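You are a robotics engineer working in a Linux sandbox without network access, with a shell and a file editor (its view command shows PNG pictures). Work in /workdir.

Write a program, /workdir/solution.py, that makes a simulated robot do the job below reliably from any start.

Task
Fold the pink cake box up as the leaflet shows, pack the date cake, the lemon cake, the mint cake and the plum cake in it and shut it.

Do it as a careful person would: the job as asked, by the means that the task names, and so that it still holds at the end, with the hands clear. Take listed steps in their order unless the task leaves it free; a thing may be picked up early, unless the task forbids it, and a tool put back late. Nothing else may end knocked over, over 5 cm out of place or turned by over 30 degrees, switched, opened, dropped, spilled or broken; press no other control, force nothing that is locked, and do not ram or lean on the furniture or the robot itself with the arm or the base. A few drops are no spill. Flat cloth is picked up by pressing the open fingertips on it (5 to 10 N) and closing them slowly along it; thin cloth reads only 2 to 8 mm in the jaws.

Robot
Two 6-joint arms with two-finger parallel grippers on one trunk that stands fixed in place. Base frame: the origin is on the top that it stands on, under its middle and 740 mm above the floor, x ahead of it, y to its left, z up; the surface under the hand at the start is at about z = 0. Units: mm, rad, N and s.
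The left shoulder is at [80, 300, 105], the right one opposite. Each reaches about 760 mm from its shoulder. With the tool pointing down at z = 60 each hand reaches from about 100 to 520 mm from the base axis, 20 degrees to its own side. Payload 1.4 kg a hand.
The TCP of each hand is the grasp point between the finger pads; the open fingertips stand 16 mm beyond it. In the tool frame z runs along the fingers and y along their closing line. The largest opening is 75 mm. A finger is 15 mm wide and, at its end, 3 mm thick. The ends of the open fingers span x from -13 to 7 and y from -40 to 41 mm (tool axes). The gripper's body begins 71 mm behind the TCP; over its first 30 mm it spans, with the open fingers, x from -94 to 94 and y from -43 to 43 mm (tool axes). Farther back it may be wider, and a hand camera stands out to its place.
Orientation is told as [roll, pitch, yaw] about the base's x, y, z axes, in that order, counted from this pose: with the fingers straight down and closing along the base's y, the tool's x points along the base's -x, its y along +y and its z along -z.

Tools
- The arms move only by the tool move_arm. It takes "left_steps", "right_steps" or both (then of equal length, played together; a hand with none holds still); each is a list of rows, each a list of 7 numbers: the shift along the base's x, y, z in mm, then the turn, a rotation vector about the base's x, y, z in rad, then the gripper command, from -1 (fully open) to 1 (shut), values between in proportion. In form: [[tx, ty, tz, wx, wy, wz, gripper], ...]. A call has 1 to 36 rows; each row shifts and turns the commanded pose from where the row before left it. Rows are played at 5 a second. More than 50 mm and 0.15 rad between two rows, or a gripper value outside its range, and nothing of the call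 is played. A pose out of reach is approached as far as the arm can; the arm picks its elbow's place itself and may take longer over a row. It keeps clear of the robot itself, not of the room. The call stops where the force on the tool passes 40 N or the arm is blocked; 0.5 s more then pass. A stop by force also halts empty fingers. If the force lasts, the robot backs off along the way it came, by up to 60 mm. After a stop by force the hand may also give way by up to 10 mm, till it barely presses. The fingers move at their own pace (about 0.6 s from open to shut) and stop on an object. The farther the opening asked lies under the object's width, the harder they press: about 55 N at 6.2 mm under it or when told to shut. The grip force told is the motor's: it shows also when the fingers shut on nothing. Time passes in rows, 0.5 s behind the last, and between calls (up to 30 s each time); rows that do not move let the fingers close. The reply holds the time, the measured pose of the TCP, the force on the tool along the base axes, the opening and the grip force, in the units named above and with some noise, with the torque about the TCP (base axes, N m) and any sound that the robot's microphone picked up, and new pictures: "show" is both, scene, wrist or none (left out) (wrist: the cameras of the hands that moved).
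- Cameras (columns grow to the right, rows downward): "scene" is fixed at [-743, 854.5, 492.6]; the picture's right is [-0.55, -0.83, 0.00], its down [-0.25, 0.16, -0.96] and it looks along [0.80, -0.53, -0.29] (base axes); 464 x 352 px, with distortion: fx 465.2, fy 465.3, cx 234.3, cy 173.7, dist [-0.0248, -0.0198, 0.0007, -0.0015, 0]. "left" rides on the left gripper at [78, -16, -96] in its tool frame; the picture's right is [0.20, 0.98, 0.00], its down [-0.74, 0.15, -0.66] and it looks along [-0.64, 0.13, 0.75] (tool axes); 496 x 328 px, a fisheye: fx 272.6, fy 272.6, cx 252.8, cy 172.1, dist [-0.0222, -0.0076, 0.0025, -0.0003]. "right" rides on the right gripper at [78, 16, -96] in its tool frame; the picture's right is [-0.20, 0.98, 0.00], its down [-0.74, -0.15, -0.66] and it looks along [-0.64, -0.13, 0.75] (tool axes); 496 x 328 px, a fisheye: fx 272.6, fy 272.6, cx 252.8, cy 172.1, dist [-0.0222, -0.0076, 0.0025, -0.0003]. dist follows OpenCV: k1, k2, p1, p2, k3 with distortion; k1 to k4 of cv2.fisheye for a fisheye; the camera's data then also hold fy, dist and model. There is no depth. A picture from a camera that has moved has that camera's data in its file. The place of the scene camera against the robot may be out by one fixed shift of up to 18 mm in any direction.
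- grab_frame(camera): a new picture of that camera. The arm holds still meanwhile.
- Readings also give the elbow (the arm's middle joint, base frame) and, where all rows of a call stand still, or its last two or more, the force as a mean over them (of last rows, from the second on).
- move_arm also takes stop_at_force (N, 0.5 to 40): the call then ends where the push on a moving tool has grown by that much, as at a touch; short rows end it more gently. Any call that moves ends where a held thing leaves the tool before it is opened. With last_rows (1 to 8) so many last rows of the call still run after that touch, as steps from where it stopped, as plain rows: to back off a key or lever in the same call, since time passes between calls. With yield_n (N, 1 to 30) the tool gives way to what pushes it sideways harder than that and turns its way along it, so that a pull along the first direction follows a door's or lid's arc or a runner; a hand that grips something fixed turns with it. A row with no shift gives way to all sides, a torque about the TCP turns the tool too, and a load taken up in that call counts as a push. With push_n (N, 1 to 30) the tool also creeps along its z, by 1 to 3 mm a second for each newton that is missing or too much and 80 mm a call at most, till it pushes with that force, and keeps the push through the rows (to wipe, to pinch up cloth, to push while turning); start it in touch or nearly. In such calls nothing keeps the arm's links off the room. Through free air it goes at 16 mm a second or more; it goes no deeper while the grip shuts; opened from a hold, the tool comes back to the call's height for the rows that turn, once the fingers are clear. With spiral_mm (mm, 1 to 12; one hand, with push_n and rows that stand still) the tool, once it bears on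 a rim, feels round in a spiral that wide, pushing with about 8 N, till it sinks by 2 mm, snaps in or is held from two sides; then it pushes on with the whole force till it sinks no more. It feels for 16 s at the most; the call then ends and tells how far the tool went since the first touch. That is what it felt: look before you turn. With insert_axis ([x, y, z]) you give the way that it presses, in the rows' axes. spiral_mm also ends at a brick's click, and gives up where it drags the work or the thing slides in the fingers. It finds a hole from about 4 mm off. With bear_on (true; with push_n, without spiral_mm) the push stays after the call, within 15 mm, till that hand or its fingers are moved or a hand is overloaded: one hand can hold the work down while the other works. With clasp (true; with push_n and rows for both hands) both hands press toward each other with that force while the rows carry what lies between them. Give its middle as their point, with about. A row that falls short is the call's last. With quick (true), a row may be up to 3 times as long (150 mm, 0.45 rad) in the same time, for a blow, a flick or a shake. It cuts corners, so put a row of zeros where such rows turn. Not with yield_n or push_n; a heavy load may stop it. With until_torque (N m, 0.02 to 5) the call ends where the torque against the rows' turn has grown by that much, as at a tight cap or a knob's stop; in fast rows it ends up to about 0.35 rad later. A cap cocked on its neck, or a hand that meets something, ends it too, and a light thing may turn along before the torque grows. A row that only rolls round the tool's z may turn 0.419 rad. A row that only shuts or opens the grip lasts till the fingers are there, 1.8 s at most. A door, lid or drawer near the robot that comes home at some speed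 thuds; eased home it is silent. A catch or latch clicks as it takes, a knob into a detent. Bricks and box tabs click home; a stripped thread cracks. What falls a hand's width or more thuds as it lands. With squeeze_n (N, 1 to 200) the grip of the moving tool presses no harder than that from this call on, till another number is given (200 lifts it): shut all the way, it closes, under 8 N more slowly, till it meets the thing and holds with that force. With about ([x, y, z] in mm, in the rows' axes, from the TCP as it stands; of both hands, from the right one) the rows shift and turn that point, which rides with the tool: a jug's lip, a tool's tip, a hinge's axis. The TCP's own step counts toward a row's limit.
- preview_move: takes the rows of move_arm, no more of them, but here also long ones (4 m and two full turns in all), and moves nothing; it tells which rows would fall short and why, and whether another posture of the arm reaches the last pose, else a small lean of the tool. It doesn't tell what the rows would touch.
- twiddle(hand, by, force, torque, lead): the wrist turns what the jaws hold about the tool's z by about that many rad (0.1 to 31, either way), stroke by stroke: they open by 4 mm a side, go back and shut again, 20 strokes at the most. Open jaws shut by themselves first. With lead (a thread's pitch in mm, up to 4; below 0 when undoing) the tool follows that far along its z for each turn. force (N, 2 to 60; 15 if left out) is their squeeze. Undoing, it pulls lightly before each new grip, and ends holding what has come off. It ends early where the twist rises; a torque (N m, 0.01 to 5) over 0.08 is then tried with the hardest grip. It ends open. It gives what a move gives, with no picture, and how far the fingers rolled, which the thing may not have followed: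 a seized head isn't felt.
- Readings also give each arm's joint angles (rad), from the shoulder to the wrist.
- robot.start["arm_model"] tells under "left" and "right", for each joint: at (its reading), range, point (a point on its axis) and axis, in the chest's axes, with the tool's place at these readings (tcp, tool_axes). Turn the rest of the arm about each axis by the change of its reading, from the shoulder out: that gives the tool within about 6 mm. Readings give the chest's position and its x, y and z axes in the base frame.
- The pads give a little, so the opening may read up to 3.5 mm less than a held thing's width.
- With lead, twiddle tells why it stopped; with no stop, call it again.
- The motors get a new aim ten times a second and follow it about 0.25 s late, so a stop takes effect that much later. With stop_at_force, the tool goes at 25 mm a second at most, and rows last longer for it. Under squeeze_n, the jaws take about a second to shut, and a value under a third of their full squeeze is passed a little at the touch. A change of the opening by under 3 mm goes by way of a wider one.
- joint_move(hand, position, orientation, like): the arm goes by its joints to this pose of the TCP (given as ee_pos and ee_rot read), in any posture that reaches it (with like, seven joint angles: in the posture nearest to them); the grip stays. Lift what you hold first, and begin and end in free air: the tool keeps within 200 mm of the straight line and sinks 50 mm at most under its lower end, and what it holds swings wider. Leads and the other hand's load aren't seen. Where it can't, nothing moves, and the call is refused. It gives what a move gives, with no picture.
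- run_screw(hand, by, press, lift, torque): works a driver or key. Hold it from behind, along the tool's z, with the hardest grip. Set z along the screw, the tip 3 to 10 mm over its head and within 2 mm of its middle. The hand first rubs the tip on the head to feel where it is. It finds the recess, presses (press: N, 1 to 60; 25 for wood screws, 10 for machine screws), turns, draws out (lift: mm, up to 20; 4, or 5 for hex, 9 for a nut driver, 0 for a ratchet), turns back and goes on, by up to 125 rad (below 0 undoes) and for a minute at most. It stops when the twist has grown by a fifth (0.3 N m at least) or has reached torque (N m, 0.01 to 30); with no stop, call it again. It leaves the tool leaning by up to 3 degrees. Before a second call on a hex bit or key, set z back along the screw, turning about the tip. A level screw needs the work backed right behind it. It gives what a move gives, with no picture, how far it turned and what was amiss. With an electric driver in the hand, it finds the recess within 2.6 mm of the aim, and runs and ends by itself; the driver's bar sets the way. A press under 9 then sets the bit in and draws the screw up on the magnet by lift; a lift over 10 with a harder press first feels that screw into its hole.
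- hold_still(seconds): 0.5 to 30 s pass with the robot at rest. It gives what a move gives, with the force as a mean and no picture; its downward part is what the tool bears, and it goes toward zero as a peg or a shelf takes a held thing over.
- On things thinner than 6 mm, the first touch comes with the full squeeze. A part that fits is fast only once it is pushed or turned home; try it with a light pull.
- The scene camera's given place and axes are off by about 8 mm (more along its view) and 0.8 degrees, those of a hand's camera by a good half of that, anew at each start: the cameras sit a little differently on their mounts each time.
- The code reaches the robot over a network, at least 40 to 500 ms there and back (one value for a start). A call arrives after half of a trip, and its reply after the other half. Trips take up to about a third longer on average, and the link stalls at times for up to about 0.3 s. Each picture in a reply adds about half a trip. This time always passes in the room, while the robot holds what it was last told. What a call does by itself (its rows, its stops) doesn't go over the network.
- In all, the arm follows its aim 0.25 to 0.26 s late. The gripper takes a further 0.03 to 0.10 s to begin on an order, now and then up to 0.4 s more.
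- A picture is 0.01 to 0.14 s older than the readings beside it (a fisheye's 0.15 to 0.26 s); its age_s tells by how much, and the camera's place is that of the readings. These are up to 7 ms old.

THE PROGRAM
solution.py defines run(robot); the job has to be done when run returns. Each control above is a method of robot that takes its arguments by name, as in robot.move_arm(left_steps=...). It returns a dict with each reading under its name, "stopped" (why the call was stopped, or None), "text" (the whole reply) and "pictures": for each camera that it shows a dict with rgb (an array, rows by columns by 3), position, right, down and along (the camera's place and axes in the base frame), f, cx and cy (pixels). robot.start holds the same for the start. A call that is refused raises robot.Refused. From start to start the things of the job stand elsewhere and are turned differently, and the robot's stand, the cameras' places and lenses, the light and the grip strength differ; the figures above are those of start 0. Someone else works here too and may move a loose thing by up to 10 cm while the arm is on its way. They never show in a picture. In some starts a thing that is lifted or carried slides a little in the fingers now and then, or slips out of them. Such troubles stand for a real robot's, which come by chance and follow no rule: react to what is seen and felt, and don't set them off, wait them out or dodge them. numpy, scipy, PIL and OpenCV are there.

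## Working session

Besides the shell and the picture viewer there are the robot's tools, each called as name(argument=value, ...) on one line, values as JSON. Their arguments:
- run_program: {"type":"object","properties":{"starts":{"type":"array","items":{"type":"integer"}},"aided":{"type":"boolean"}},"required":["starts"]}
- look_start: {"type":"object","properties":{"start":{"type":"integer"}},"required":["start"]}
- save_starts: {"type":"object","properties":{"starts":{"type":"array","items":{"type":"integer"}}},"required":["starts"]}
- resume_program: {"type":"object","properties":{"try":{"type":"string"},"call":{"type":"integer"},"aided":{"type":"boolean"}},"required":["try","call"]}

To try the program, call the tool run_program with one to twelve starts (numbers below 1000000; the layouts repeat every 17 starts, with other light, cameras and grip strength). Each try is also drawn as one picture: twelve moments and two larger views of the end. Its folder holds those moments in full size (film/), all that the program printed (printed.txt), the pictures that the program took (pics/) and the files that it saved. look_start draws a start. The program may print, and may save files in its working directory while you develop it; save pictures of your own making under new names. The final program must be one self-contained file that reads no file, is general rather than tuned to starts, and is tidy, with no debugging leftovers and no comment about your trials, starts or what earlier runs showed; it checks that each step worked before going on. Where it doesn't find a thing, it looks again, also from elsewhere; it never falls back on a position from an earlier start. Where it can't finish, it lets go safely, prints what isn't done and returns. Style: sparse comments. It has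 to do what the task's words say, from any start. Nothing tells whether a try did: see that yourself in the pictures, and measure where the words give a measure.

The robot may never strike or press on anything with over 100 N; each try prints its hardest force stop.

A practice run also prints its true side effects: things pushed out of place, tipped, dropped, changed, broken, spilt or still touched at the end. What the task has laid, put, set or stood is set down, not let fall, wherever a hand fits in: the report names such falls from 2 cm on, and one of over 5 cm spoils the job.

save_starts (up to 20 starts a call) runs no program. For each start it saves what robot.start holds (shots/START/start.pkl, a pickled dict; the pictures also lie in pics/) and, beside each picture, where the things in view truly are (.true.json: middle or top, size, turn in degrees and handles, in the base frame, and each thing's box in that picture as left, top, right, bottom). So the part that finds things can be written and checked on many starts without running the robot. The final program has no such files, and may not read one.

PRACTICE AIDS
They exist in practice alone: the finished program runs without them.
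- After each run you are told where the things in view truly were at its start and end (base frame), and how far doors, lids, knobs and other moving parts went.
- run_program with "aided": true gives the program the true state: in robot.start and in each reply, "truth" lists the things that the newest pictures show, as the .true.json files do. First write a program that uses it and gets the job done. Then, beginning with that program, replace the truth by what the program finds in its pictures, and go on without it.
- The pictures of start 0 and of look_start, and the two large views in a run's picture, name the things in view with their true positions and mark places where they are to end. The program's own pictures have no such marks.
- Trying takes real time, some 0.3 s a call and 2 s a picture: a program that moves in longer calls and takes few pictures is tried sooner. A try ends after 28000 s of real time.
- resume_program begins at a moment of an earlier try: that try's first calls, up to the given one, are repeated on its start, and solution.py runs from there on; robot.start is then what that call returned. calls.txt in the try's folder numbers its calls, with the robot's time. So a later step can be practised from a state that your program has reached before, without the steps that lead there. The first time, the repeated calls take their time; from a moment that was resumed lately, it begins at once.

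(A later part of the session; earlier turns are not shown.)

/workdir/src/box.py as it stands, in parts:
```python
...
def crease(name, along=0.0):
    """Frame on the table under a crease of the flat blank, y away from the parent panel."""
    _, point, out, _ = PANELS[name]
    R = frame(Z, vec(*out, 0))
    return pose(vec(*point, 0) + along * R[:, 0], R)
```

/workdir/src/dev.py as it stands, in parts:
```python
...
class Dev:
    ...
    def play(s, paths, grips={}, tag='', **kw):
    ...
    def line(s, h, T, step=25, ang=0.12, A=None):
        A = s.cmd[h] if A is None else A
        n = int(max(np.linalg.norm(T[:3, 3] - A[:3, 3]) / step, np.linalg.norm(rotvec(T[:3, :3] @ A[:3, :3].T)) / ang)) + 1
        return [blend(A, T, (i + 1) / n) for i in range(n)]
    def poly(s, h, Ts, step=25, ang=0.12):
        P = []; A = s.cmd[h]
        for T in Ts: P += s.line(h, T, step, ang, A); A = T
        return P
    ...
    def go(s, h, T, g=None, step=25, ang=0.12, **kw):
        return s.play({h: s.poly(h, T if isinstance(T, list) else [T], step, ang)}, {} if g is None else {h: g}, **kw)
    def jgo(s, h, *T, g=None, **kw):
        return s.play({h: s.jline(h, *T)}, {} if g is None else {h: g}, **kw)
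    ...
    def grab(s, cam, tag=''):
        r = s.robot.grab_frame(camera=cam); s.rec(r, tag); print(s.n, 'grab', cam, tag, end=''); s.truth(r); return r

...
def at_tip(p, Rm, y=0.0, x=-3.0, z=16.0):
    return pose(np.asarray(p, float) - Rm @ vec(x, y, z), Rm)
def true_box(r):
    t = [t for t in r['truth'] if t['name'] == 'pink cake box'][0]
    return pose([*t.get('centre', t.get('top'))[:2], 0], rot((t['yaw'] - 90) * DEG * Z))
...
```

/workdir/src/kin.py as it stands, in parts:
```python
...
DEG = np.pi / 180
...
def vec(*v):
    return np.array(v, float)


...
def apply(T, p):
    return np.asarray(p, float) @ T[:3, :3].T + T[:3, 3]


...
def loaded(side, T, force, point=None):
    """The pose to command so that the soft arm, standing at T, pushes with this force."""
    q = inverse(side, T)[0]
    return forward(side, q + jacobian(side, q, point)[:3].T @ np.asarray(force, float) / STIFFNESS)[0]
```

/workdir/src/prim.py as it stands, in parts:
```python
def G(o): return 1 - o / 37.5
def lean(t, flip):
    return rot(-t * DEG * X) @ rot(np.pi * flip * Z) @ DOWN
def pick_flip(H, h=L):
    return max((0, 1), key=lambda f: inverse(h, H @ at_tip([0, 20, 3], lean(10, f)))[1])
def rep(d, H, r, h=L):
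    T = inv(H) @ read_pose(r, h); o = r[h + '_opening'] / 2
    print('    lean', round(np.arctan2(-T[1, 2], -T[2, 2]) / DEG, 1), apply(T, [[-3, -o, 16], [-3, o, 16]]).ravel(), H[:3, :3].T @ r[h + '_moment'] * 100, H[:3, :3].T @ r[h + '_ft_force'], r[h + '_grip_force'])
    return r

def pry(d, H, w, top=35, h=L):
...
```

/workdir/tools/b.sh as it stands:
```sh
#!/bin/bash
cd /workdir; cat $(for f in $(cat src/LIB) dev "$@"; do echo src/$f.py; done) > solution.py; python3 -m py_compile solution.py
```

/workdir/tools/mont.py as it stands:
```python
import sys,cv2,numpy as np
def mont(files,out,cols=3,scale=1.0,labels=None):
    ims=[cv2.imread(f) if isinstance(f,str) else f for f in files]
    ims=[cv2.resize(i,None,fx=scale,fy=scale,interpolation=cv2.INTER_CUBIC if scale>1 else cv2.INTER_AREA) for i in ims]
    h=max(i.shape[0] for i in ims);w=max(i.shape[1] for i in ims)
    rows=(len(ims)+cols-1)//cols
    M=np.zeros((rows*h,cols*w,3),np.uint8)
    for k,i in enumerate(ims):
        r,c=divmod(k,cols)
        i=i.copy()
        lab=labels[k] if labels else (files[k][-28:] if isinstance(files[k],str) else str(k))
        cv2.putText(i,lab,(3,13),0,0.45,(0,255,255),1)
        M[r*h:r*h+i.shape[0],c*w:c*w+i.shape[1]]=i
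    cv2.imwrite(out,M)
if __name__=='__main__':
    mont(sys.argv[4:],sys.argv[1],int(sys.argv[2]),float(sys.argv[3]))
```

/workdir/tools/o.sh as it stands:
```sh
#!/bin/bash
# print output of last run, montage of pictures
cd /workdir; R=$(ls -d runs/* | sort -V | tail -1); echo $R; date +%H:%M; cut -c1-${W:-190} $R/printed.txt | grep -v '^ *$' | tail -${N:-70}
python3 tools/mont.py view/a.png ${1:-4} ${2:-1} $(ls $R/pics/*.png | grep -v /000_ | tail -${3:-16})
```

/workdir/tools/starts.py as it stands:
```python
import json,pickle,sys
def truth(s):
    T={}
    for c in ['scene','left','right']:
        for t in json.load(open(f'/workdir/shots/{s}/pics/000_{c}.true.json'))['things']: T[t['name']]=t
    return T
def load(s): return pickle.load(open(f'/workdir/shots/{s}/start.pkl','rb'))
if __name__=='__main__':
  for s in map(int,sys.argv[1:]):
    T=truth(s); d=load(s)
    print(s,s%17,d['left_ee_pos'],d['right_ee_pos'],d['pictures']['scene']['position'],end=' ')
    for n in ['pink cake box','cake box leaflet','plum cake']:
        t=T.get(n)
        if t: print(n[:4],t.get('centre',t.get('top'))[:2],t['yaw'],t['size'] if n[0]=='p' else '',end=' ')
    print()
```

View /workdir/start0/pics/000_scene.png

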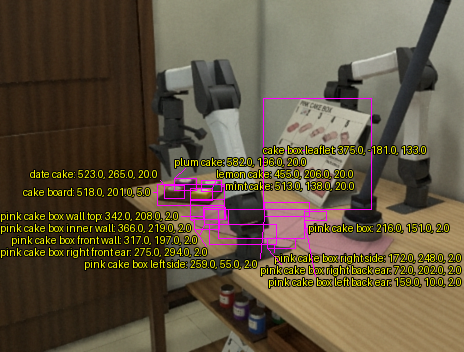

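```bash
cd /workdir && ls view runs/003_start0/pics runs/013_start7 runs/013_start7/pics && python3 tools/starts.py 0 1 2 4 5 6 7 8 9 10 11 12 13 14 15 16 20 && cat runs/013_start7/printed.txt | cut -c1-200 | head -70; python3 -c "
import json
for t in json.load(open('shots/7/pics/000_scene.true.json'))['things']: print(t)
"
```

```text
runs/003_start0/pics:
000_left.json
000_left.png
000_right.json
000_right.png
000_scene.json
000_scene.png
007_left.json
007_left.png
009_left.json
009_left.png
011_left.json
011_left.png
013_left.json
013_left.png
016_left.json
016_left.png
018_left.json
018_left.png
019_left.json
019_left.png
019_scene.json
019_scene.png

runs/013_start7:
calls.txt
film
film.png
log.pkl
pics
printed.txt
solution.py

runs/013_start7/pics:
000_left.json
000_left.png
000_right.json
000_right.png
000_scene.json
000_scene.png
006_left.json
006_left.png
009_left.json
009_left.png
012_left.json
012_left.png
013_left.json
013_left.png
016_left.json
016_left.png
022_left.json
022_left.png
025_left.json
025_left.png
028_left.json
028_left.png
029_left.json
029_left.png
032_left.json
032_left.png
033_scene.json
033_scene.png

view:
a.png
0 0 [396.9, 296.0, 125.8] [304.2, -296.1, 127.3] [-743.   854.5  492.6] pink [216.0, 151.0] 114.0 [163.0, 173.0, 3.0] cake [375.0, -181.0] 167.0  plum [582.0, 196.0] -148.0 [52.0, 52.0, 22.0] 
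1 1 [396.6, 295.3, 121.2] [397.8, -295.4, 124.5] [-616.8 1422.3  429.6] pink [316.0, 192.0] 103.0 [163.0, 173.0, 3.0] cake [601.0, -169.0] 166.0  plum [585.0, 97.0] 92.0 [52.0, 52.0, 22.0] 
2 2 [396.7, 295.7, 121.2] [397.2, -295.3, 124.0] [ 192.8  546.2 1358.9] pink [257.0, 213.0] 95.0 [163.0, 173.0, 3.0] cake [503.0, -147.0] 176.0  plum [714.0, 129.0] -140.0 [52.0, 52.0, 22.0] 
4 4 [397.7, 295.7, 106.6] [395.1, -295.8, 128.8] [1046.3  578.1  392.1] pink [244.0, 221.0] 113.0 [163.0, 173.0, 3.0] cake [605.0, -155.0] 177.0  plum [619.0, 38.0] 172.0 [52.0, 52.0, 22.0] 
5 5 [393.3, 295.4, 121.1] [398.6, -295.8, 124.0] [894.7 371.6 929. ] pink [365.0, 193.0] 60.0 [163.0, 173.0, 3.0] cake [539.0, -149.0] 177.0  plum [669.0, 246.0] -57.0 [52.0, 52.0, 22.0] 
6 6 [396.9, 295.1, 125.5] [396.5, -295.5, 124.0] [861.4 413.5 908. ] pink [332.0, 180.0] 75.0 [163.0, 173.0, 3.0] plum [664.0, 141.0] 152.0 [52.0, 52.0, 22.0] 
7 7 [396.3, 295.3, 123.0] [392.0, -295.7, 126.7] [787.3 385.6 942.9] pink [223.0, 171.0] 86.0 [163.0, 173.0, 3.0] cake [639.0, -145.0] -179.0  plum [683.0, 133.0] -128.0 [52.0, 52.0, 22.0] 
8 8 [397.1, 295.7, 121.3] [396.6, -295.3, 124.5] [992.5 331.3 808.9] pink [260.0, 208.0] 112.0 [163.0, 173.0, 3.0] cake [506.0, -169.0] 169.0  plum [670.0, 178.0] -145.0 [52.0, 52.0, 22.0] 
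9 9 [392.9, 295.9, 121.5] [397.8, -295.9, 124.3] [1050.4  439.3  613.2] pink [318.0, 141.0] 95.0 [163.0, 173.0, 3.0] cake [535.0, -162.0] 174.0  plum [558.0, 69.0] 75.0 [52.0, 52.0, 22.0] 
10 10 [396.7, 295.6, 125.5] [398.3, -295.8, 124.3] [779.1 386.1 942.9] pink [259.0, 211.0] 121.0 [163.0, 173.0, 3.0] cake [446.0, -161.0] 176.0  plum [684.0, 175.0] -133.0 [52.0, 52.0, 22.0] 
11 11 [397.5, 294.7, 113.9] [397.5, -300.2, 123.0] [1090.6 1012.2  673.1] pink [267.0, 225.0] 101.0 [163.0, 173.0, 3.0] cake [533.0, -152.0] -170.0  plum [625.0, 149.0] 66.0 [52.0, 52.0, 22.0] 
12 12 [397.0, 295.1, 120.7] [396.4, -295.4, 124.2] [1043.9  572.1  695.3] pink [307.0, 170.0] 53.0 [163.0, 173.0, 3.0] cake [559.0, -163.0] 174.0  plum [680.0, 285.0] -115.0 [52.0, 52.0, 22.0] 
13 13 [398.0, 295.5, 108.6] [396.8, -295.5, 124.7] [ 359.9 1388.5  783.4] pink [282.0, -128.0] 26.0 [163.0, 173.0, 3.0] plum [626.0, -516.0] 176.0 [52.0, 52.0, 22.0] 
14 14 [397.1, 295.6, 126.3] [397.1, -299.5, 128.1] [1052.9 1145.7  387.2] pink [296.0, 135.0] 127.0 [163.0, 173.0, 3.0] cake [608.0, -163.0] -170.0  plum [699.0, 160.0] 149.0 [52.0, 52.0, 22.0] 
15 15 [396.7, 295.8, 120.5] [396.8, -295.3, 124.1] [ 665.9  554.3 1431.7] pink [299.0, 209.0] 99.0 [163.0, 173.0, 3.0] plum [782.0, 182.0] 175.0 [52.0, 52.0, 22.0] 
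16 16 [396.9, 295.6, 127.5] [396.4, -296.0, 124.3] [854.1 415.6 927.4] pink [359.0, 147.0] 102.0 [163.0, 173.0, 3.0] cake [597.0, -164.0] 173.0  plum [790.0, 115.0] -150.0 [52.0, 52.0, 22.0] 
20 3 [396.3, 296.1, 123.6] [100.7, -643.7, 127.3] [1136.6 -399.9  631.4] pink [346.0, -94.0] 36.0 [163.0, 173.0, 3.0] cake [311.0, -592.0] 129.0  plum [615.0, -299.0] -84.0 [52.0, 52.0, 22.0] 
1  l p [229.2 277.5  85.1] dp [1.9 1.5 1.4] dq [ 0.1  0.9 -1.   0.6  0.7  0.2] F [2.0, -0.1, 1.1] o 64.9 
2  l p [229.4 279.4  17.3] dp [  1.9 -11.3  18.1] dq [ 0.4 -2.2 -2.9  4.5 -3.1  0.8] F [0.8, -1.0, 19.4] o 64.6 
    lean 1.6 [ 2.  -5.6  2.2  1.8 58.9  0.4] [10.3 10.7  6. ] [ 0.9 -0.9 19.4] 0.0
3  l p [229.2 277.8  17.4] dp [ 2.2 -8.6 18.1] dq [-0.2 -2.  -2.9  4.5 -3.1  0.1] F [-0.9, 1.6, 20.4] o 54.7 
    lean 1.9 [ 1.8 -2.4  2.3  1.8 52.3  0.5] [-41.4   4.1   2. ] [-1.   1.5 20.4] 17.1
4  l p [227.6 267.2  36.7] dp [1.4 7.2 0.1] dq [-0.7  0.1  0.4 -0.3  1.6 -1.2] F [0.0, 1.5, 0.8] o 65.3 
    lean -27.9 [ 0.5 -6.6  7.3  1.3 51.1 37.8] [ 1.5 -6.9 -5. ] [-0.1  1.5  0.8] 0.1
5  l p [229.8 324.7  74.1] dp [-1.  -1.1 -0.9] dq [ 0.5 -0.9  0.6 -0.5  0.4  0.5] F [-1.4, -2.2, -1.0] o 65.6 
    box [223.0, 173.0, 2.0] 86.0 tilt 0, right side:10
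6  l p [230.1 314.8  31.4] dp [0.2 0.3 2.9] dq [ 0.4 -0.5 -0.4  0.5  0.5  0.5] F [-0.5, -0.8, 1.1] o 41.5 
7  l p [227.8 288.9  29.6] dp [-0.1  3.3  0.1] dq [-0.3  0.  -0.4  0.2  0.9  0.1] F [0.2, 2.6, 0.9] o 39.8 
    box [223.0, 173.0, 2.0] 85.0 tilt 0, right side:10
    lean 44.2 [-0.3  9.  32.  -0.4 37.6  4.2] [ 6.9  1.5 -2. ] [0.  2.6 0.9] 0.1
8  l p [227.4 284.8  28.9] dp [-0.3  2.1 -0.9] dq [-0.1  0.4 -0.3  0.2  0.6 -0.2] F [0.1, 1.3, -0.4] o 32.0 
    lean 44.6 [-0.5  7.7 28.7 -0.6 30.5  6.3] [-0.2  3.  -1. ] [ 0.   1.3 -0.4] 0.5
9  l p [227.9 280.6  32.4] dp [ 0.2 -2.1  2.6] dq [-0.1  0.3 -0.3  0.7 -0.8 -0.2] F [-0.2, 1.4, 1.5] o 3.4 
    box [221.0, 152.0, 2.0] 85.0 tilt 0, right side:25
    lean 46.0 [ 0.4 13.5 22.5  0.4 15.9 20.1] [-18.1 -13.3  -4. ] [-0.3  1.4  1.5] 59.4
10  l p [228.6 235.3  59.8] dp [ 3.8 -6.9 20.3] dq [-0.1 -3.1 -3.   3.1 -2.1 -2.1] F [0.2, -1.3, 22.7] o 3.4 
    box [224.0, 146.0, 2.0] 86.0 tilt 0, right side:80, right back ear:-12
    lean -14.9 [  4.7 -16.6  44.    4.8 -13.3  44.9] [-49.9  11.5 -14. ] [ 0.3 -1.3 22.7] 59.4
11  l p [226.9 254.3  42.6] dp [ 1.2 -0.2  1.1] dq [ 0.5  0.5 -0.7  0.4  0.7  0.6] F [0.7, -0.5, 0.4] o 24.5 
12  l p [225.9 255.5  94.8] dp [ 0.2  1.  -2.7] dq [ 0.1  0.6  0.2 -0.2  0.6  0.4] F [-0.5, 0.4, -0.6] o 24.5 
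    box [221.0, 134.0, 2.0] 84.0 tilt 0, right side:37
13  l p [206.6  32.5  85.1] dp [-0.4  2.6  1.4] dq [-0.5 -0.8  0.8 -0.2 -0.6 -0.5] F [-0.7, 2.0, -2.0] o 64.6 
14  l p [210.9  25.8  18.6] dp [-2.   2.6 33.7] dq [-0.1 -3.6 -3.2  6.9 -0.5 -0.2] F [0.9, -1.3, 19.6] o 64.6 
    lean 2.8 [-4.6 58.6  1.1 -4.2 -5.9  4.2] [-71.6  -7.5   0. ] [-1.   1.2 19.6] 0.7
15  l p [210.9  32.2  18.1] dp [-2.1  3.9 32.8] dq [ 0.  -3.6 -3.1  6.9  0.1 -0.5] F [0.7, -0.8, 20.4] o 50.0 
    lean 3.7 [-3.8 44.7  0.6 -3.9 -5.2  3.8] [-60.9 -13.4  -5. ] [-0.8  0.7 20.4] 15.8
16  l p [206.4  44.5  33.1] dp [-2.3 -1.3 -3.5] dq [-0.1  0.9  0.3 -0.6 -1.2  0.1] F [-0.5, -0.9, -1.1] o 65.3 
    lean -27.0 [  2.2  45.4  33.6   2.8 -12.8   3.9] [ 4.1 -0.6 -3. ] [ 0.4  0.9 -1.1] 0.0
UNREACHABLE left [201.8 -19.8  75. ] [ 64.8  40.4  64.3  92.6 100.2  60.3] -0.08071587881118081
17  l p [202.6 -14.7  75.2] dp [0.8 5.1 0.2] dq [-1.3 -4.6  6.5 -5.3 -1.6 -1.7] F [-1.2, 3.0, -1.1] o 65.3  left hand out of reach, approached as far as the arm can: row 7 (row 7: joint 4 at its end (
    box [221.0, 136.0, 2.0] 84.0 tilt 0, left side:7, right side:37
UNREACHABLE left [202.2 -16.   70.1] [ 65.6  45.7  58.5  98.8 102.9  62.3] -0.1900830903919708
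UNREACHABLE left [202.5 -12.2  65.2] [ 66.4  51.4  52.3 105.3 105.4  64.4] -0.3030630898014002
UNREACHABLE left [202.9  -8.4  60.4] [ 67.1  57.4  45.6 112.1 107.6  66.7] -0.421460446629885
UNREACHABLE left [203.2  -4.6  55.5] [ 67.7  64.   37.9 119.4 109.6  69.2] -0.5491357891139323
UNREACHABLE left [203.2  -4.6  46.5] [ 67.7  64.   40.1 117.3 109.6  69.2] -0.5124581134677595
UNREACHABLE left [203.2  -4.6  37.5] [ 67.7  64.1  42.  115.4 109.6  69.2] -0.4783226129240721
UNREACHABLE left [203.2  -4.6  28.5] [ 67.7  64.3  43.6 113.5 109.6  69.2] -0.446254029604058
18  l p [202.5 -13.8  73.5] dp [-0.7 -9.2 45. ] dq [ -4.  -28.2  27.2 -25.9 -10.6 -10.2] F [-1.5, 3.6, -1.4] o 50.3  left hand out of reach, approached as far as the arm can: row 1 (row 1: joint 4 at 
UNREACHABLE left [203.8   1.2  28.7] [ 67.4  62.1  47.6 111.5 109.8  68.9] -0.4107696747405065
UNREACHABLE left [204.4   7.   28.9] [ 67.   60.2  51.3 109.7 110.   68.6] -0.37920257514145583
UNREACHABLE left [205.   12.7  29.1] [ 66.6  58.5  54.6 108.  110.3  68.3] -0.350502972177251
UNREACHABLE left [205.6  18.5  29.3] [ 66.3  56.8  57.7 106.5 110.5  68. ] -0.3240193589586282
UNREACHABLE left [206.2  24.3  29.5] [ 65.9  55.3  60.5 105.1 110.8  67.7] -0.29931432401765234
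19  l p [203.3  14.8  70.2] dp [-2.9 -9.5 40.7] dq [ -4.1 -24.1  19.4 -20.9 -11.2 -10.7] F [1.1, -1.7, 1.1] o 41.1 
    box [221.0, 136.0, 2.0] 84.0 tilt 0, left side:7, right side:37
    lean 17.9 [ 2.1 55.5 48.6  2.1 16.4 61.3] [-2.7 -3.3 -3. ] [-1.3  1.6  1.1] 0.0
UNREACHABLE left [206.5  27.1  29.8] [ 65.7  54.5  61.9 104.5 110.9  67.6] -0.28828689538404695
20  l p [204.2  17.   70. ] dp [ -2.3 -10.1  40.2] dq [ -4.2 -23.6  18.4 -20.2 -11.2 -10.8] F [0.9, -3.0, -0.4] o 32.3 
    lean 18.1 [ 1.5 49.  49.7  1.4 18.3 59.8] [-4.3  2.6  2. ] [-1.2  2.9 -0.4] 0.0
UNREACHABLE left [206.5  27.1  29.8] [ 65.7  54.5  61.9 104.5 110.9  67.6] -0.28828689538404695
21  l p [204.   17.4  70.1] dp [-2.5 -9.7 40.3] dq [ -4.2 -23.8  18.8 -20.5 -11.2 -10.8] F [0.7, -1.3, -0.2] o 0.0 
    box [221.0, 136.0, 2.0] 84.0 tilt 0, left side:7, right side:37
    lean 18.0 [ 1.7 33.3 54.9  1.7 33.3 54.9] [ 2.2 -1.8  4. ] [-0.8  1.2 -0.2] 41.4
UNREACHABLE left [206.5  27.1  29.8] [ 65.7  54.5  61.9 104.5 110.9  67.6] -0.28828689538404695
UNREACHABLE left [206.9  30.1  32.5] [ 64.7  48.2  69.1  97.6 109.2  64.8] -0.16858111004234488
UNREACHABLE left [207.2  33.3  34.8] [ 63.4  42.2  75.9  91.1 107.3  62. ] -0.054428315859899046
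22  l p [210.4  57.7  82. ] dp [-0.4 -9.9 42.5] dq [-10.7  -9.6   9.7 -12.7 -24.9  -3.2] F [1.4, -1.0, 0.3] o 0.0 
    box [221.0, 136.0, 2.0] 84.0 tilt 0, left side:7, right side:37
    lean -44.8 [-0.6  8.7 70.6 -0.6  8.7 70.6] [-8.6 -3.9  2. ] [-1.5  0.8  0.3] 41.3
23  l p [208.4  47.2  84. ] dp [-1.1 -8.1 42.5] dq [-10.2 -16.1  12.8 -14.3 -22.1  -6.9] F [-2.3, 0.7, -0.7] o 25.2 
24  l p [208.9  47.3 135.1] dp [-0.6 -8.  37.6] dq [-10.3 -14.4  11.5 -13.7 -22.2  -7. ] F [-0.1, 0.8, -1.6] o 25.2 
    box [221.0, 136.0, 2.0] 84.0 tilt 0, left side:7, right side:37
25 grab scene     box [221.0, 136.0, 2.0] 84.0 tilt 0, left side:7, right side:37
                                                                                                                                                                                                        
{'name': 'pink cake box', 'centre': [223.0, 171.0, 2.0], 'size': [163.0, 173.0, 3.0], 'yaw': 86.0, 'tilt': 0, 'foot_top_z': [0.0, 3.0], 'box': [242, 101, 302, 164]}
{'name': 'date cake', 'centre': [605.0, 178.0, 20.0], 'size': [52.0, 52.0, 22.0], 'yaw': -116.0, 'tilt': 0, 'foot_top_z': [9.0, 31.0], 'box': [190, 232, 218, 262]}
{'name': 'pink cake box inside', 'top': [222.0, 171.0, 3.0], 'size': [136.0, 136.0], 'yaw': 86.0}
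{'name': 'lemon cake', 'centre': [560.0, 101.0, 20.0], 'size': [52.0, 52.0, 22.0], 'yaw': -120.0, 'tilt': 0, 'foot_top_z': [9.0, 31.0], 'box': [177, 200, 204, 228]}
{'name': 'mint cake', 'centre': [637.0, 55.0, 20.0], 'size': [52.0, 52.0, 22.0], 'yaw': -116.0, 'tilt': 0, 'foot_top_z': [9.0, 31.0], 'box': [141, 215, 169, 243]}
{'name': 'plum cake', 'centre': [683.0, 133.0, 20.0], 'size': [52.0, 52.0, 22.0], 'yaw': -128.0, 'tilt': 0, 'foot_top_z': [9.0, 31.0], 'box': [155, 248, 183, 277]}
{'name': 'pink cake box right front ear', 'centre': [344.0, 268.0, 2.0], 'handles': [[366.0, 262.0, 2.0]], 'moves': 'turns', 'axis': [-0.08, -1.0, 0.0], 'pivot': [315.0, 271.0, 2.0], 'now': -0.0, 'shut_open': [90.0, 0.0]}
{'name': 'pink cake box inner wall', 'centre': [388.0, 158.0, 2.0], 'handles': [[403.0, 157.0, 2.0]], 'moves': 'turns', 'axis': [-0.08, -1.0, 0.0], 'pivot': [364.0, 160.0, 2.0], 'now': 0.0, 'shut_open': [90.0, 0.0], 'box': [220, 155, 263, 194]}
{'name': 'pink cake box wall top', 'centre': [361.0, 160.0, 2.0], 'moves': 'turns', 'axis': [-0.08, -1.0, 0.0], 'pivot': [357.0, 161.0, 2.0], 'now': -0.0, 'shut_open': [90.0, 0.0], 'box': [230, 154, 265, 179]}
{'name': 'pink cake box front wall', 'centre': [334.0, 162.0, 2.0], 'moves': 'turns', 'axis': [-0.08, -1.0, 0.0], 'pivot': [310.0, 164.0, 2.0], 'now': -0.0, 'shut_open': [90.0, 0.0], 'box': [230, 141, 275, 176]}
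{'name': 'pink cake box right side', 'centre': [232.0, 276.0, 2.0], 'moves': 'turns', 'axis': [1.0, -0.08, 0.0], 'pivot': [230.0, 252.0, 2.0], 'now': 0.0, 'shut_open': [90.0, 0.0], 'box': [333, 140, 340, 148]}
{'name': 'pink cake box left front ear', 'centre': [327.0, 57.0, 2.0], 'handles': [[351.0, 65.0, 2.0]], 'moves': 'turns', 'axis': [-0.08, -1.0, 0.0], 'pivot': [298.0, 59.0, 2.0], 'now': -0.0, 'shut_open': [90.0, 0.0], 'box': [219, 131, 242, 155]}
{'name': 'cake box leaflet', 'centre': [639.0, -145.0, 133.0], 'size': [420.0, 193.0, 265.0], 'yaw': -179.0, 'tilt': 0, 'foot_top_z': [0.0, 265.0], 'box': [-2, 58, 175, 278]}
{'name': 'pink cake box right back ear', 'centre': [122.0, 285.0, 2.0], 'handles': [[101.0, 282.0, 2.0]], 'moves': 'turns', 'axis': [0.08, 1.0, 0.0], 'pivot': [149.0, 284.0, 2.0], 'now': 0.0, 'shut_open': [90.0, 0.0], 'box': [337, 124, 347, 141]}
{'name': 'cake board', 'centre': [621.0, 117.0, 5.0], 'size': [170.0, 170.0, 9.0], 'yaw': -120.0, 'tilt': 0, 'foot_top_z': [0.0, 9.0], 'box': [136, 197, 227, 287]}
{'name': 'pink cake box left side', 'centre': [215.0, 66.0, 2.0], 'moves': 'turns', 'axis': [-1.0, 0.08, 0.0], 'pivot': [217.0, 90.0, 2.0], 'now': 0.0, 'shut_open': [90.0, 0.0], 'box': [229, 94, 278, 140]}
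```

```bash
cd /workdir && python3 tools/mont.py view/a.png 3 1.3 runs/003_start0/pics/0{07,09,11,13,16,18}_left.png && python3 tools/mont.py view/b.png 3 1.3 runs/013_start7/pics/0{06,09,12,13,16,32}_left.png; python3 -c "
import json
for t in json.load(open('shots/2/pics/000_scene.true.json'))['things']: 
  if 'lid' in t['name'] or 'back' in t['name'] or 'wing' in t['name'] or 'tuck' in t['name']: print(t)
"
```

```text
{'name': 'pink cake box right back ear', 'centre': [137.0, 307.0, 2.0], 'handles': [[117.0, 301.0, 2.0]], 'moves': 'turns', 'axis': [-0.09, 1.0, 0.0], 'pivot': [164.0, 310.0, 2.0], 'now': 0.0, 'shut_open': [90.0, 0.0], 'box': [283, 262, 302, 281]}
{'name': 'pink cake box back wall', 'centre': [147.0, 202.0, 2.0], 'moves': 'turns', 'axis': [-0.09, 1.0, 0.0], 'pivot': [171.0, 204.0, 2.0], 'now': -0.0, 'shut_open': [90.0, 0.0], 'box': [291, 212, 328, 265]}
```

View /workdir/view/a.png

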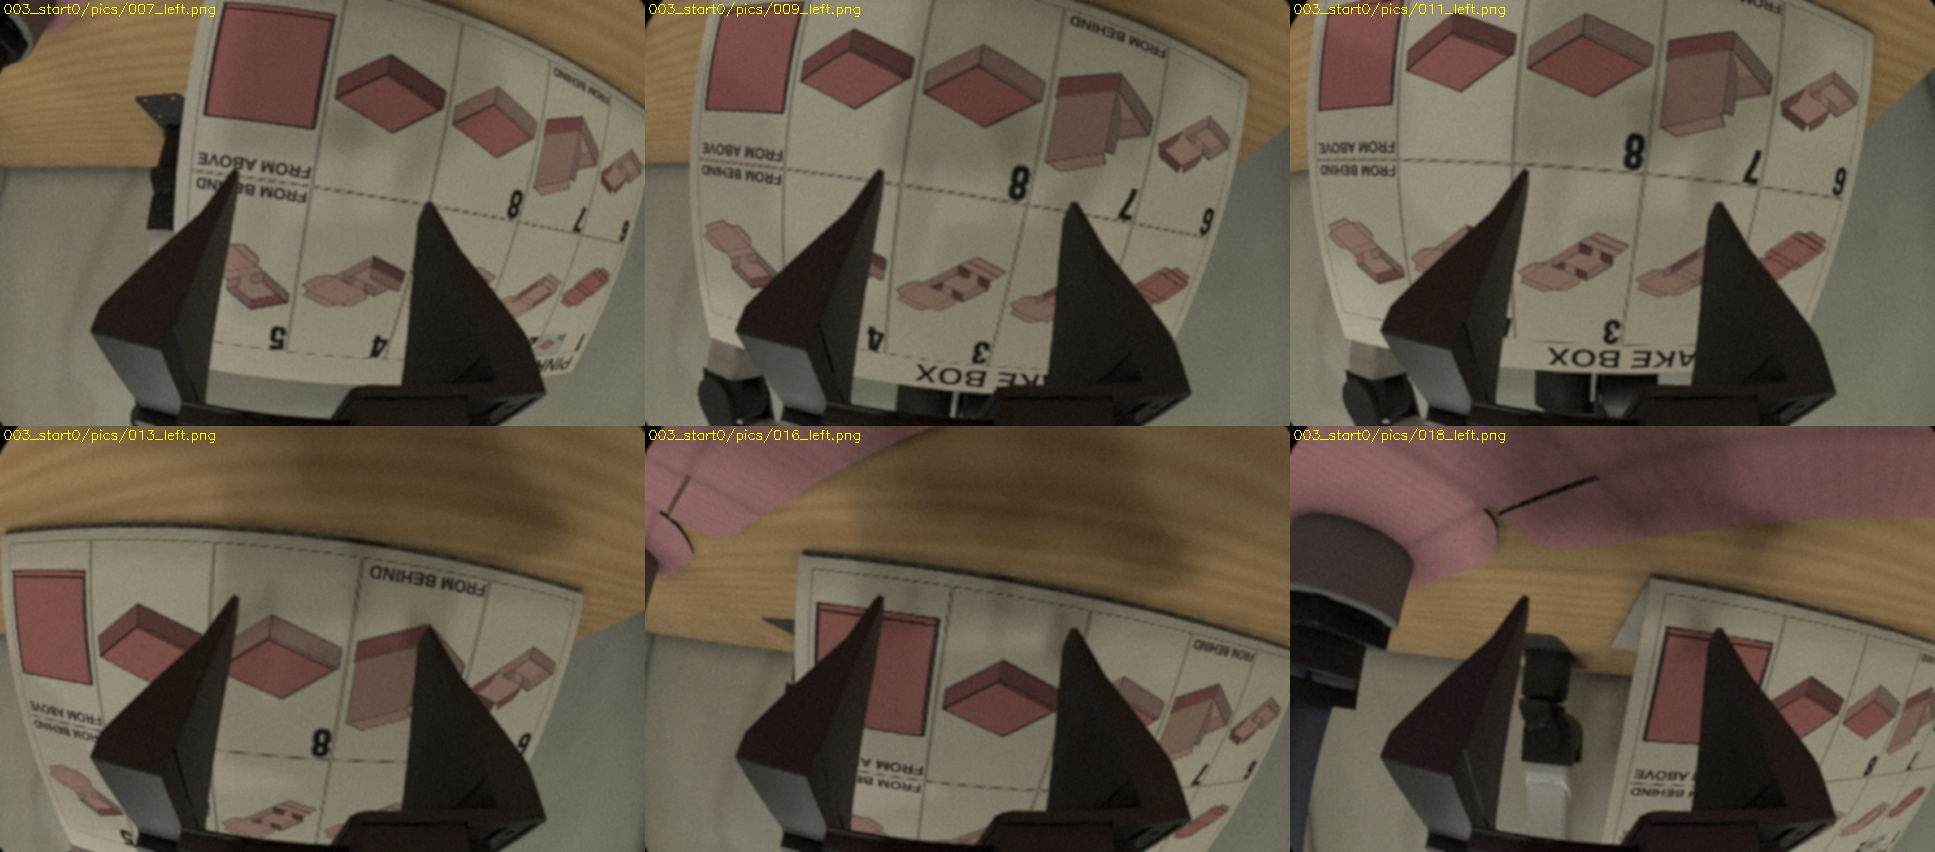

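View /workdir/view/b.png

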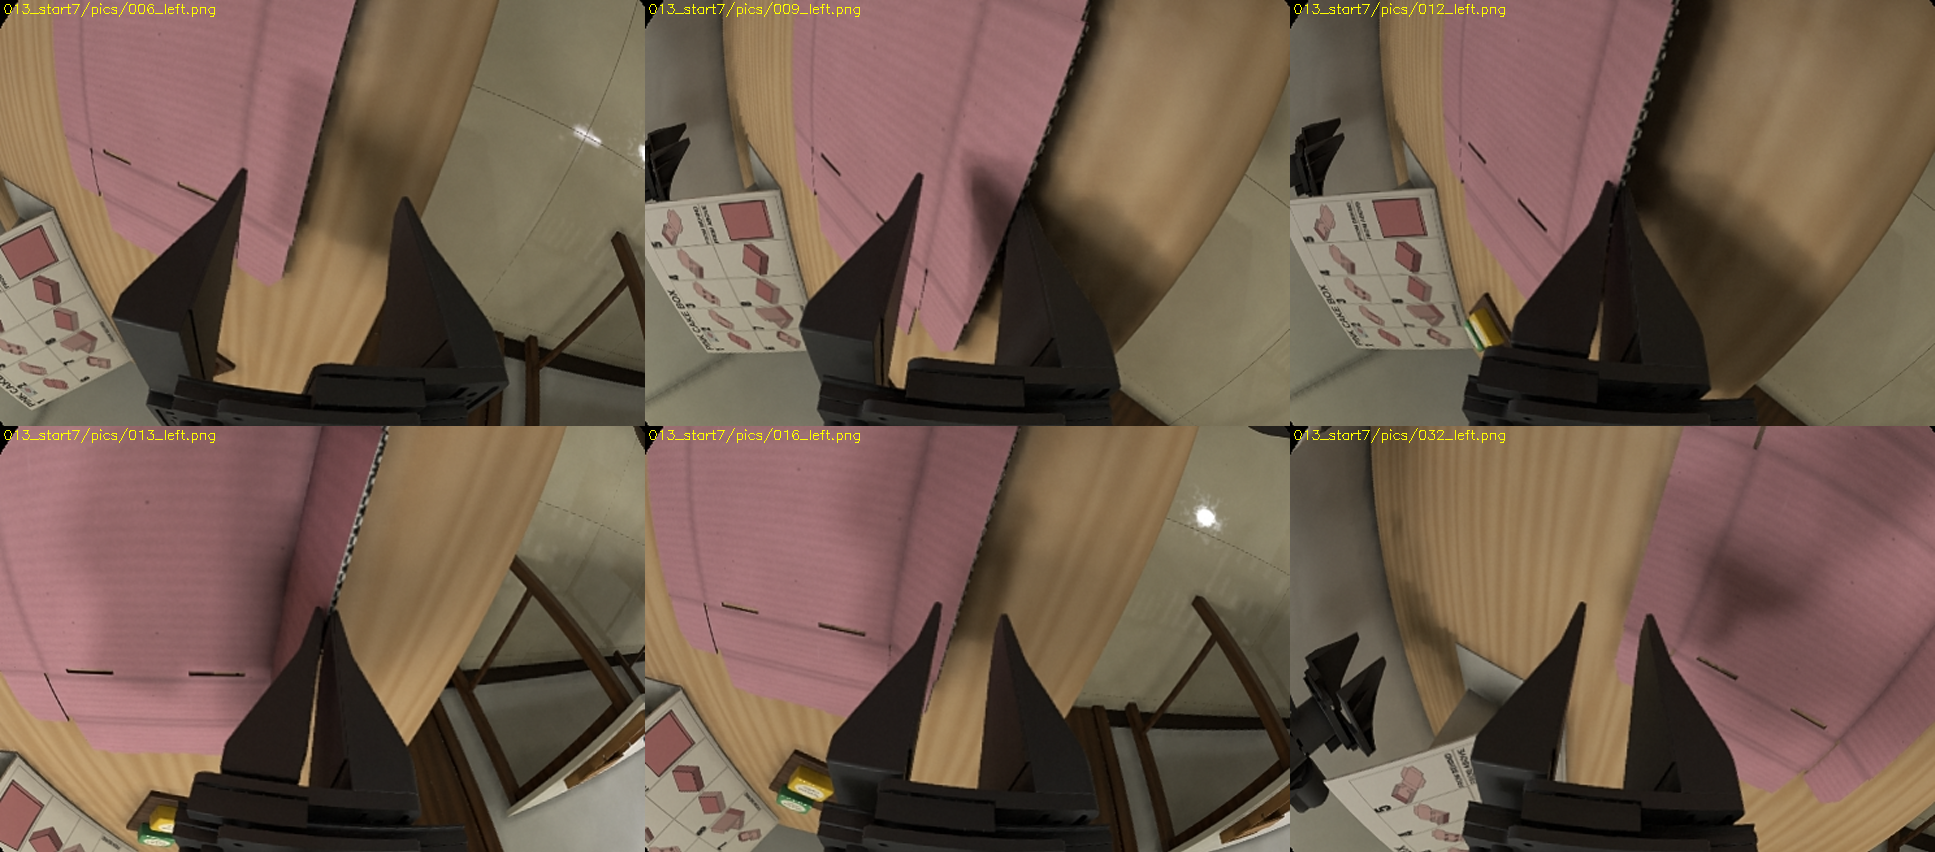

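```bash
cd /workdir && cat > src/t5.py <<'EOF'

def angle(r, name):
    return [t['now'] for t in r['truth'] if t['name'] == 'pink cake box ' + name][0]

def stroke(d, H, w, a0, a1, yp, tmax=35, h=L, hold=0):
    f = pick_flip(H); sg = 1 - 2 * f
    def P(t, o, F=0, z=3.0):
        p = vec(0, yp, z)
        return loaded(h, H @ at_tip(p, lean(-t, f), -sg * o / 2), -F * Z, apply(H, p))
    E = lambda a, r=w: vec(-yp + r * np.cos(a * DEG) + 1.5 * np.sin(a * DEG), r * np.sin(a * DEG) - 1.5 - 1.5 * np.cos(a * DEG))
    t0 = -2.5 if a0 < 20 else 3
    h0 = E(a0) @ vec(-np.sin(t0 * DEG), np.cos(t0 * DEG))
    def TO(a):
        e = E(a); t = min(tmax, (np.arctan2(e[1], e[0]) - np.arcsin(min(1, h0 / np.linalg.norm(e)))) / DEG)
        if a > 75: t = max(t, 25)
        if a < 90 + t: return t, e @ vec(np.cos(t * DEG), np.sin(t * DEG))
        return t, -yp * np.sin(a * DEG) / np.sin((a - t) * DEG) + 1.5
    o = 75
    d.jgo(h, P(t0, o, 0, 60), g=G(o))
    rep(d, H, d.go(h, [P(t0, o, 0, 10), P(t0, o, 8, 4), P(t0, o, 15)], step=12))
    rep(d, H, d.play({h: [P(*TO(a0), 15)] * 3}, {h: G(TO(a0)[1] - 8)}, squeeze_n=12))
    A = np.linspace(a0, a1, int((a1 - a0) / 7) + 2)[1:]
    path = [P(*TO(a), 15) for a in A]; gs = [G(TO(a)[1] - (6 if a < 80 else 0)) for a in A]
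    PP = []; GG = []; B = d.cmd[h]
    for T, g in zip(path, gs):
        l = d.line(h, T, A=B); PP += l; GG += [g] * len(l); B = T
    rep(d, H, d.play({h: PP + [PP[-1]]}, {h: GG}, show='wrist'))
    if hold: d.robot.hold_still(seconds=hold)
    t = TO(a1)[0]
    d.play({h: d.poly(h, [P(t, 75, 15), P(t, 75, 15), P(t, 75, 15), P(10, 75, 0, 10)], step=12)}, {h: -1})
    return d.go(h, P(5, 75, 0, 70), show='wrist')

def main(d):
    r = d.r; n = 'side+'
    r = pry(d, true_box(r) @ crease(n), 48)
    for a1, hold in [(60, 0), (90, 0), (90, 10), (120, 0), (150, 0), (165, 0)]:
        a0 = angle(r, 'right side'); yp = max(-55, 48 * np.cos(a0 * DEG) + 6 - 75)
        print('=== stroke', a0, a1, yp)
        r = stroke(d, true_box(r) @ crease(n), 48, a0, a1, yp, hold=hold)
    d.robot.hold_still(seconds=20)
    d.grab('left')
EOF
tools/b.sh prim t5
```

```text
(no output)
```

run_program(starts=[7], aided=true)

```text
start 7: the program ran to its end; ended at 122 s after 44 calls; force stops 0; side effects: none; picture: runs/014_start7/film.png
truly, at the start (base frame, mm): pink cake box middle [223.0, 171.0, 2.0], turned 86.0 degrees; date cake middle [605.0, 178.0, 20.0], turned -116.0 degrees; pink cake box inside top [222.0, 171.0, 3.0], turned 86.0 degrees; lemon cake middle [560.0, 101.0, 20.0], turned -120.0 degrees; mint cake middle [637.0, 55.0, 20.0], turned -116.0 degrees; plum cake middle [683.0, 133.0, 20.0], turned -128.0 degrees; pink cake box right front ear middle [344.0, 268.0, 2.0], turned to -0.0 degrees (shut 90.0, open 0.0); pink cake box inner wall middle [388.0, 158.0, 2.0], turned to 0.0 degrees (shut 90.0, open 0.0); pink cake box wall top middle [361.0, 160.0, 2.0], turned to -0.0 degrees (shut 90.0, open 0.0); pink cake box front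 wall middle [334.0, 162.0, 2.0], turned to -0.0 degrees (shut 90.0, open 0.0); pink cake box right side middle [232.0, 276.0, 2.0], turned to 0.0 degrees (shut 90.0, open 0.0); pink cake box left front ear middle [327.0, 57.0, 2.0], turned to -0.0 degrees (shut 90.0, open 0.0); cake box leaflet middle [639.0, -145.0, 133.0], turned -179.0 degrees; pink cake box right back ear middle [122.0, 285.0, 2.0], turned to 0.0 degrees (shut 90.0, open 0.0); cake board middle [621.0, 117.0, 5.0], turned -120.0 degrees; pink cake box left side middle [215.0, 66.0, 2.0], turned to 0.0 degrees (shut 90.0, open 0.0)
truly, at the end (base frame, mm): pink cake box middle [183.0, 93.0, 3.0], turned 71.0 degrees; date cake middle [605.0, 178.0, 20.0], turned -116.0 degrees; pink cake box inside top [182.0, 94.0, 5.0], turned 71.0 degrees; lemon cake middle [560.0, 101.0, 20.0], turned -120.0 degrees; mint cake middle [637.0, 55.0, 20.0], turned -116.0 degrees; plum cake middle [683.0, 133.0, 20.0], turned -128.0 degrees; pink cake box right side middle [216.0, 186.0, 20.0], turned to 45.0 degrees (shut 90.0, open 0.0); pink cake box right back ear middle [114.0, 225.0, 19.0], turned to -9.9 degrees (shut 90.0, open 0.0); pink cake box right front ear middle [322.0, 149.0, 18.0], turned to 0.0 degrees (shut 90.0, open 0.0); pink cake box back wall middle [79.0, 130.0, 4.0], turned to -1.1 degrees (shut 90.0, open 0.0); pink cake box front wall middle [288.0, 56.0, 2.0], turned to 1.0 degrees (shut 90.0, open 0.0); pink cake box wall top middle [314.0, 47.0, 2.0], turned to 0.0 degrees (shut 90.0, open 0.0); pink cake box inner wall middle [339.0, 38.0, 2.0], turned to 0.0 degrees (shut 90.0, open 0.0); pink cake box left side middle [148.0, -7.0, 3.0], turned to 0.2 degrees (shut 90.0,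 open 0.0); pink cake box right lid wing middle [8.0, 256.0, 3.0], turned to 0.1 degrees (shut 90.0, open 0.0); pink cake box left back ear middle [44.0, 30.0, 5.0], turned to 0.1 degrees (shut 90.0, open 0.0)
truly, parts that move: pink cake box right front ear turns from 90 (shut) to 0 (open) degrees: -0 at the start, -0 to -0 on the way, 0 at the end; pink cake box inner wall turns from 90 (shut) to 0 (open) degrees: 0 at the start, 0 to 0 on the way, 0 at the end; pink cake box wall top turns from 90 (shut) to 0 (open) degrees: -0 at the start, -0 to -0 on the way, 0 at the end; pink cake box front wall turns from 90 (shut) to 0 (open) degrees: -0 at the start, -0 to 1 on the way, 1 at the end; pink cake box right side turns from 90 (shut) to 0 (open) degrees: 0 at the start, 0 to 79.9 on the way, 45 at the end; pink cake box left front ear turns from 90 (shut) to 0 (open) degrees: -0 at the start, -0 to 0.1 on the way, 0.1 at the end; pink cake box right back ear turns from 90 (shut) to 0 (open) degrees: 0 at the start, -28.7 to 0.1 on the way, -9.9 at the end; pink cake box left side turns from 90 (shut) to 0 (open) degrees: 0 at the start, 0 to 0.2 on the way, 0.2 at the end
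```

```bash
cd /workdir && N=100 W=150 tools/o.sh 5 0.75 | grep -v ' dq '
```

```text
runs/014_start7
21:50
    lean 1.7 [ 2.2 -5.6  2.3  1.9 59.   0.4] [13.3 11.   9. ] [ 0.9 -1.  19.1] 0.0
    lean 1.9 [ 1.9 -2.4  2.3  1.7 52.3  0.5] [-41.4   4.1   2. ] [-0.9  1.5 20.4] 17.2
    lean -27.3 [ 0.2 -7.9  7.3  0.7 50.1 37.3] [-0.9 -1.1  0. ] [ 1.  -0.1 -0.3] 0.1
    box [223.0, 173.0, 2.0] 86.0 tilt 0, right side:10
=== stroke 10.4 60 -21.788569400957478
    lean 1.2 [  0.9 -17.8   2.2   1.1  57.3   0.6] [-52.8   9.3   2. ] [ 1.   0.3 14.8] 0.2
    lean 1.4 [  0.9 -15.7   2.6   0.9  50.3   1. ] [-51.4   4.4   5. ] [ 1.   2.1 14. ] 13.1
    box [223.0, 175.0, 2.0] 86.0 tilt 0, right side:53
    lean -33.0 [  2.2 -13.8   6.1   2.8  34.4  37.5] [-46.5  -8.3   6. ] [ 0.9  4.2 18.5] 0.0
    box [222.0, 170.0, 2.0] 85.0 tilt 0, right side:25
=== stroke 25.1 90 -25.532697647465298
    lean -4.1 [  1.1 -22.    2.9   1.2  52.3   8.2] [-49.3   1.7   2. ] [ 1.4  0.  14.3] 0.1
    lean -4.1 [  1.2 -18.5   2.8   1.3  46.    7.5] [-51.   -2.5  -2. ] [-1.   1.6 14.6] 4.3
    box [220.0, 160.0, 2.0] 85.0 tilt 0, right side:31, right back ear:-1
    lean -38.3 [  2.8 -12.9   6.5   3.7  27.4  38.4] [-7.3  3.4  0. ] [ 2.3  2.7 13.3] 0.1
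    box [218.0, 155.0, 2.0] 84.0 tilt 0, right side:31, right back ear:-1
=== stroke 30.8 90 -27.769924947328107
    lean -4.0 [  1.  -23.8   2.7   1.1  50.8   7.8] [-47.5   2.    4. ] [ 0.7  0.4 13.5] 0.1
    lean -4.2 [  1.1 -19.2   2.9   1.2  44.2   7.6] [-36.5   3.2   6. ] [ 0.4  0.3 15.1] 7.1
    box [215.0, 145.0, 2.0] 83.0 tilt 0, right side:54, right back ear:-1
    lean -37.6 [  1.8 -14.8   6.6   2.5  23.7  36.3] [-7.2  1.3 -1. ] [ 0.2  3.  12.6] 0.9
    box [213.0, 141.0, 2.0] 83.0 tilt 0, right side:33, right back ear:-1
=== stroke 32.6 120 -28.56228494365692
    lean -4.1 [  0.9 -24.6   2.7   0.9  50.    8. ] [-58.8   2.9  -1. ] [ 0.8  0.7 15.4] 0.0
    lean -3.9 [  1.3 -21.3   2.7   1.3  43.4   7.2] [-42.5   9.9  -3. ] [ 1.  -0.3 14.6] 4.9
    box [207.0, 126.0, 2.0] 81.0 tilt 0, right side:63, right back ear:-9
    lean -38.6 [  0.9 -15.    7.5   2.1  16.9  33. ] [-21.3  -6.7  -4. ] [-0.6  5.6 17.7] 14.3
    box [206.0, 122.0, 2.0] 81.0 tilt 0, right side:35
=== stroke 34.8 150 -29.58483796158221
    lean -4.2 [  0.2 -25.2   2.7   0.2  49.1   8.2] [-53.7   6.7   2. ] [-0.   0.8 15.7] 0.1
    lean -4.1 [  0.7 -21.6   3.    0.5  43.1   7.6] [-37.1   4.2   1. ] [ 0.3  0.4 14.2] 5.6
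    box [196.0, 113.0, 2.0] 75.0 tilt 0, right side:66, right back ear:-10
    lean -41.3 [  0.1 -11.3   7.3   2.3  20.   34.9] [-10.9  -7.8  -5. ] [ 2.3  5.8 16.2] 7.9
    box [193.0, 105.0, 2.0] 75.0 tilt 0, right side:36, right back ear:-2
=== stroke 35.7 165 -30.0199907091933
    lean -4.0 [  1.  -26.3   2.8   0.7  48.3   8.1] [-53.5   6.4   0. ] [-0.1 -0.  15.3] 0.0
    lean -4.2 [  1.2 -21.3   3.1   0.9  43.4   7.8] [-38.1   3.2   3. ] [ 0.4  1.9 13.8] 5.8
    box [186.0, 99.0, 2.0] 72.0 tilt 0, right side:80, right back ear:-29
    lean -42.2 [-1.8 -8.6  9.5  0.4 17.1 32.8] [-3.8 -5.2 -3. ] [ 0.2  6.8 15.8] 8.8
    box [183.0, 93.0, 3.0] 71.0 tilt 1, right side:45, right back ear:-10, back wall:-1, front wall:1
42 grab left     box [183.0, 93.0, 3.0] 71.0 tilt 1, right side:45, right back ear:-10, back wall:-1, front wall:1
```

run_program(starts=[1], aided=true)

```text
start 1: the program ran to its end; ended at 124 s after 44 calls; force stops 0; side effects: none; picture: runs/015_start1/film.png
truly, at the start (base frame, mm): pink cake box middle [316.0, 192.0, 2.0], turned 103.0 degrees; date cake middle [674.0, 112.0, 20.0], turned 104.0 degrees; pink cake box inside top [314.0, 192.0, 3.0], turned 103.0 degrees; lemon cake middle [659.0, 201.0, 20.0], turned 100.0 degrees; mint cake middle [570.0, 185.0, 20.0], turned 104.0 degrees; plum cake middle [585.0, 97.0, 20.0], turned 92.0 degrees; pink cake box right front ear middle [402.0, 320.0, 2.0], turned to -0.0 degrees (shut 90.0, open 0.0); pink cake box front wall middle [424.0, 217.0, 2.0], turned to -0.0 degrees (shut 90.0, open 0.0); pink cake box wall top middle [451.0, 223.0, 2.0], turned to -0.0 degrees (shut 90.0, open 0.0); pink cake box inner wall middle [477.0, 230.0, 2.0], turned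 to 0.0 degrees (shut 90.0, open 0.0); pink cake box right side middle [292.0, 295.0, 2.0], turned to 0.0 degrees (shut 90.0, open 0.0); pink cake box left front ear middle [449.0, 115.0, 2.0], turned to -0.0 degrees (shut 90.0, open 0.0); pink cake box right back ear middle [185.0, 270.0, 2.0], turned to 0.0 degrees (shut 90.0, open 0.0); pink cake box left side middle [340.0, 89.0, 2.0], turned to 0.0 degrees (shut 90.0, open 0.0); cake box leaflet middle [601.0, -169.0, 133.0], turned 166.0 degrees; pink cake box back wall middle [208.0, 167.0, 2.0], turned to -0.0 degrees (shut 90.0, open 0.0)
truly, at the end (base frame, mm): pink cake box middle [318.0, 184.0, 2.0], turned 102.0 degrees; date cake middle [674.0, 112.0, 20.0], turned 104.0 degrees; pink cake box inside top [316.0, 184.0, 3.0], turned 102.0 degrees; lemon cake middle [659.0, 201.0, 20.0], turned 100.0 degrees; mint cake middle [570.0, 185.0, 20.0], turned 104.0 degrees; plum cake middle [585.0, 97.0, 20.0], turned 92.0 degrees; pink cake box right side middle [296.0, 287.0, 7.0], turned to 12.4 degrees (shut 90.0, open 0.0); pink cake box right back ear middle [188.0, 264.0, 7.0], turned to 0.1 degrees (shut 90.0, open 0.0); pink cake box right front ear middle [406.0, 310.0, 7.0], turned to -0.0 degrees (shut 90.0, open 0.0); pink cake box back wall middle [210.0, 161.0, 2.0], turned to 0.0 degrees (shut 90.0, open 0.0); pink cake box front wall middle [426.0, 207.0, 2.0], turned to 0.2 degrees (shut 90.0, open 0.0); pink cake box wall top middle [453.0, 213.0, 2.0], turned to -0.0 degrees (shut 90.0, open 0.0); pink cake box inner wall middle [480.0, 218.0, 2.0], turned to -0.0 degrees (shut 90.0, open 0.0); pink cake box left side middle [340.0, 81.0, 2.0], turned to 0.2 degrees (shut 90.0, open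 0.0); pink cake box right lid wing middle [83.0, 232.0, 2.0], turned to 0.0 degrees (shut 90.0, open 0.0); pink cake box left back ear middle [232.0, 58.0, 2.0], turned to 0.3 degrees (shut 90.0, open 0.0)
truly, parts that move: pink cake box right front ear turns from 90 (shut) to 0 (open) degrees: -0 at the start, -0 to -0 on the way, -0 at the end; pink cake box front wall turns from 90 (shut) to 0 (open) degrees: -0 at the start, -0 to 0.3 on the way, 0.2 at the end; pink cake box wall top turns from 90 (shut) to 0 (open) degrees: -0 at the start, -0 to -0 on the way, -0 at the end; pink cake box inner wall turns from 90 (shut) to 0 (open) degrees: 0 at the start, 0 to 0 on the way, -0 at the end; pink cake box right side turns from 90 (shut) to 0 (open) degrees: 0 at the start, 0 to 12.4 on the way, 12.4 at the end; pink cake box left front ear turns from 90 (shut) to 0 (open) degrees: -0 at the start, -0 to 0.3 on the way, 0.3 at the end; pink cake box right back ear turns from 90 (shut) to 0 (open) degrees: 0 at the start, 0 to 0.1 on the way, 0.1 at the end; pink cake box left side turns from 90 (shut) to 0 (open) degrees: 0 at the start, 0 to 0.2 on the way, 0.2 at the end
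```

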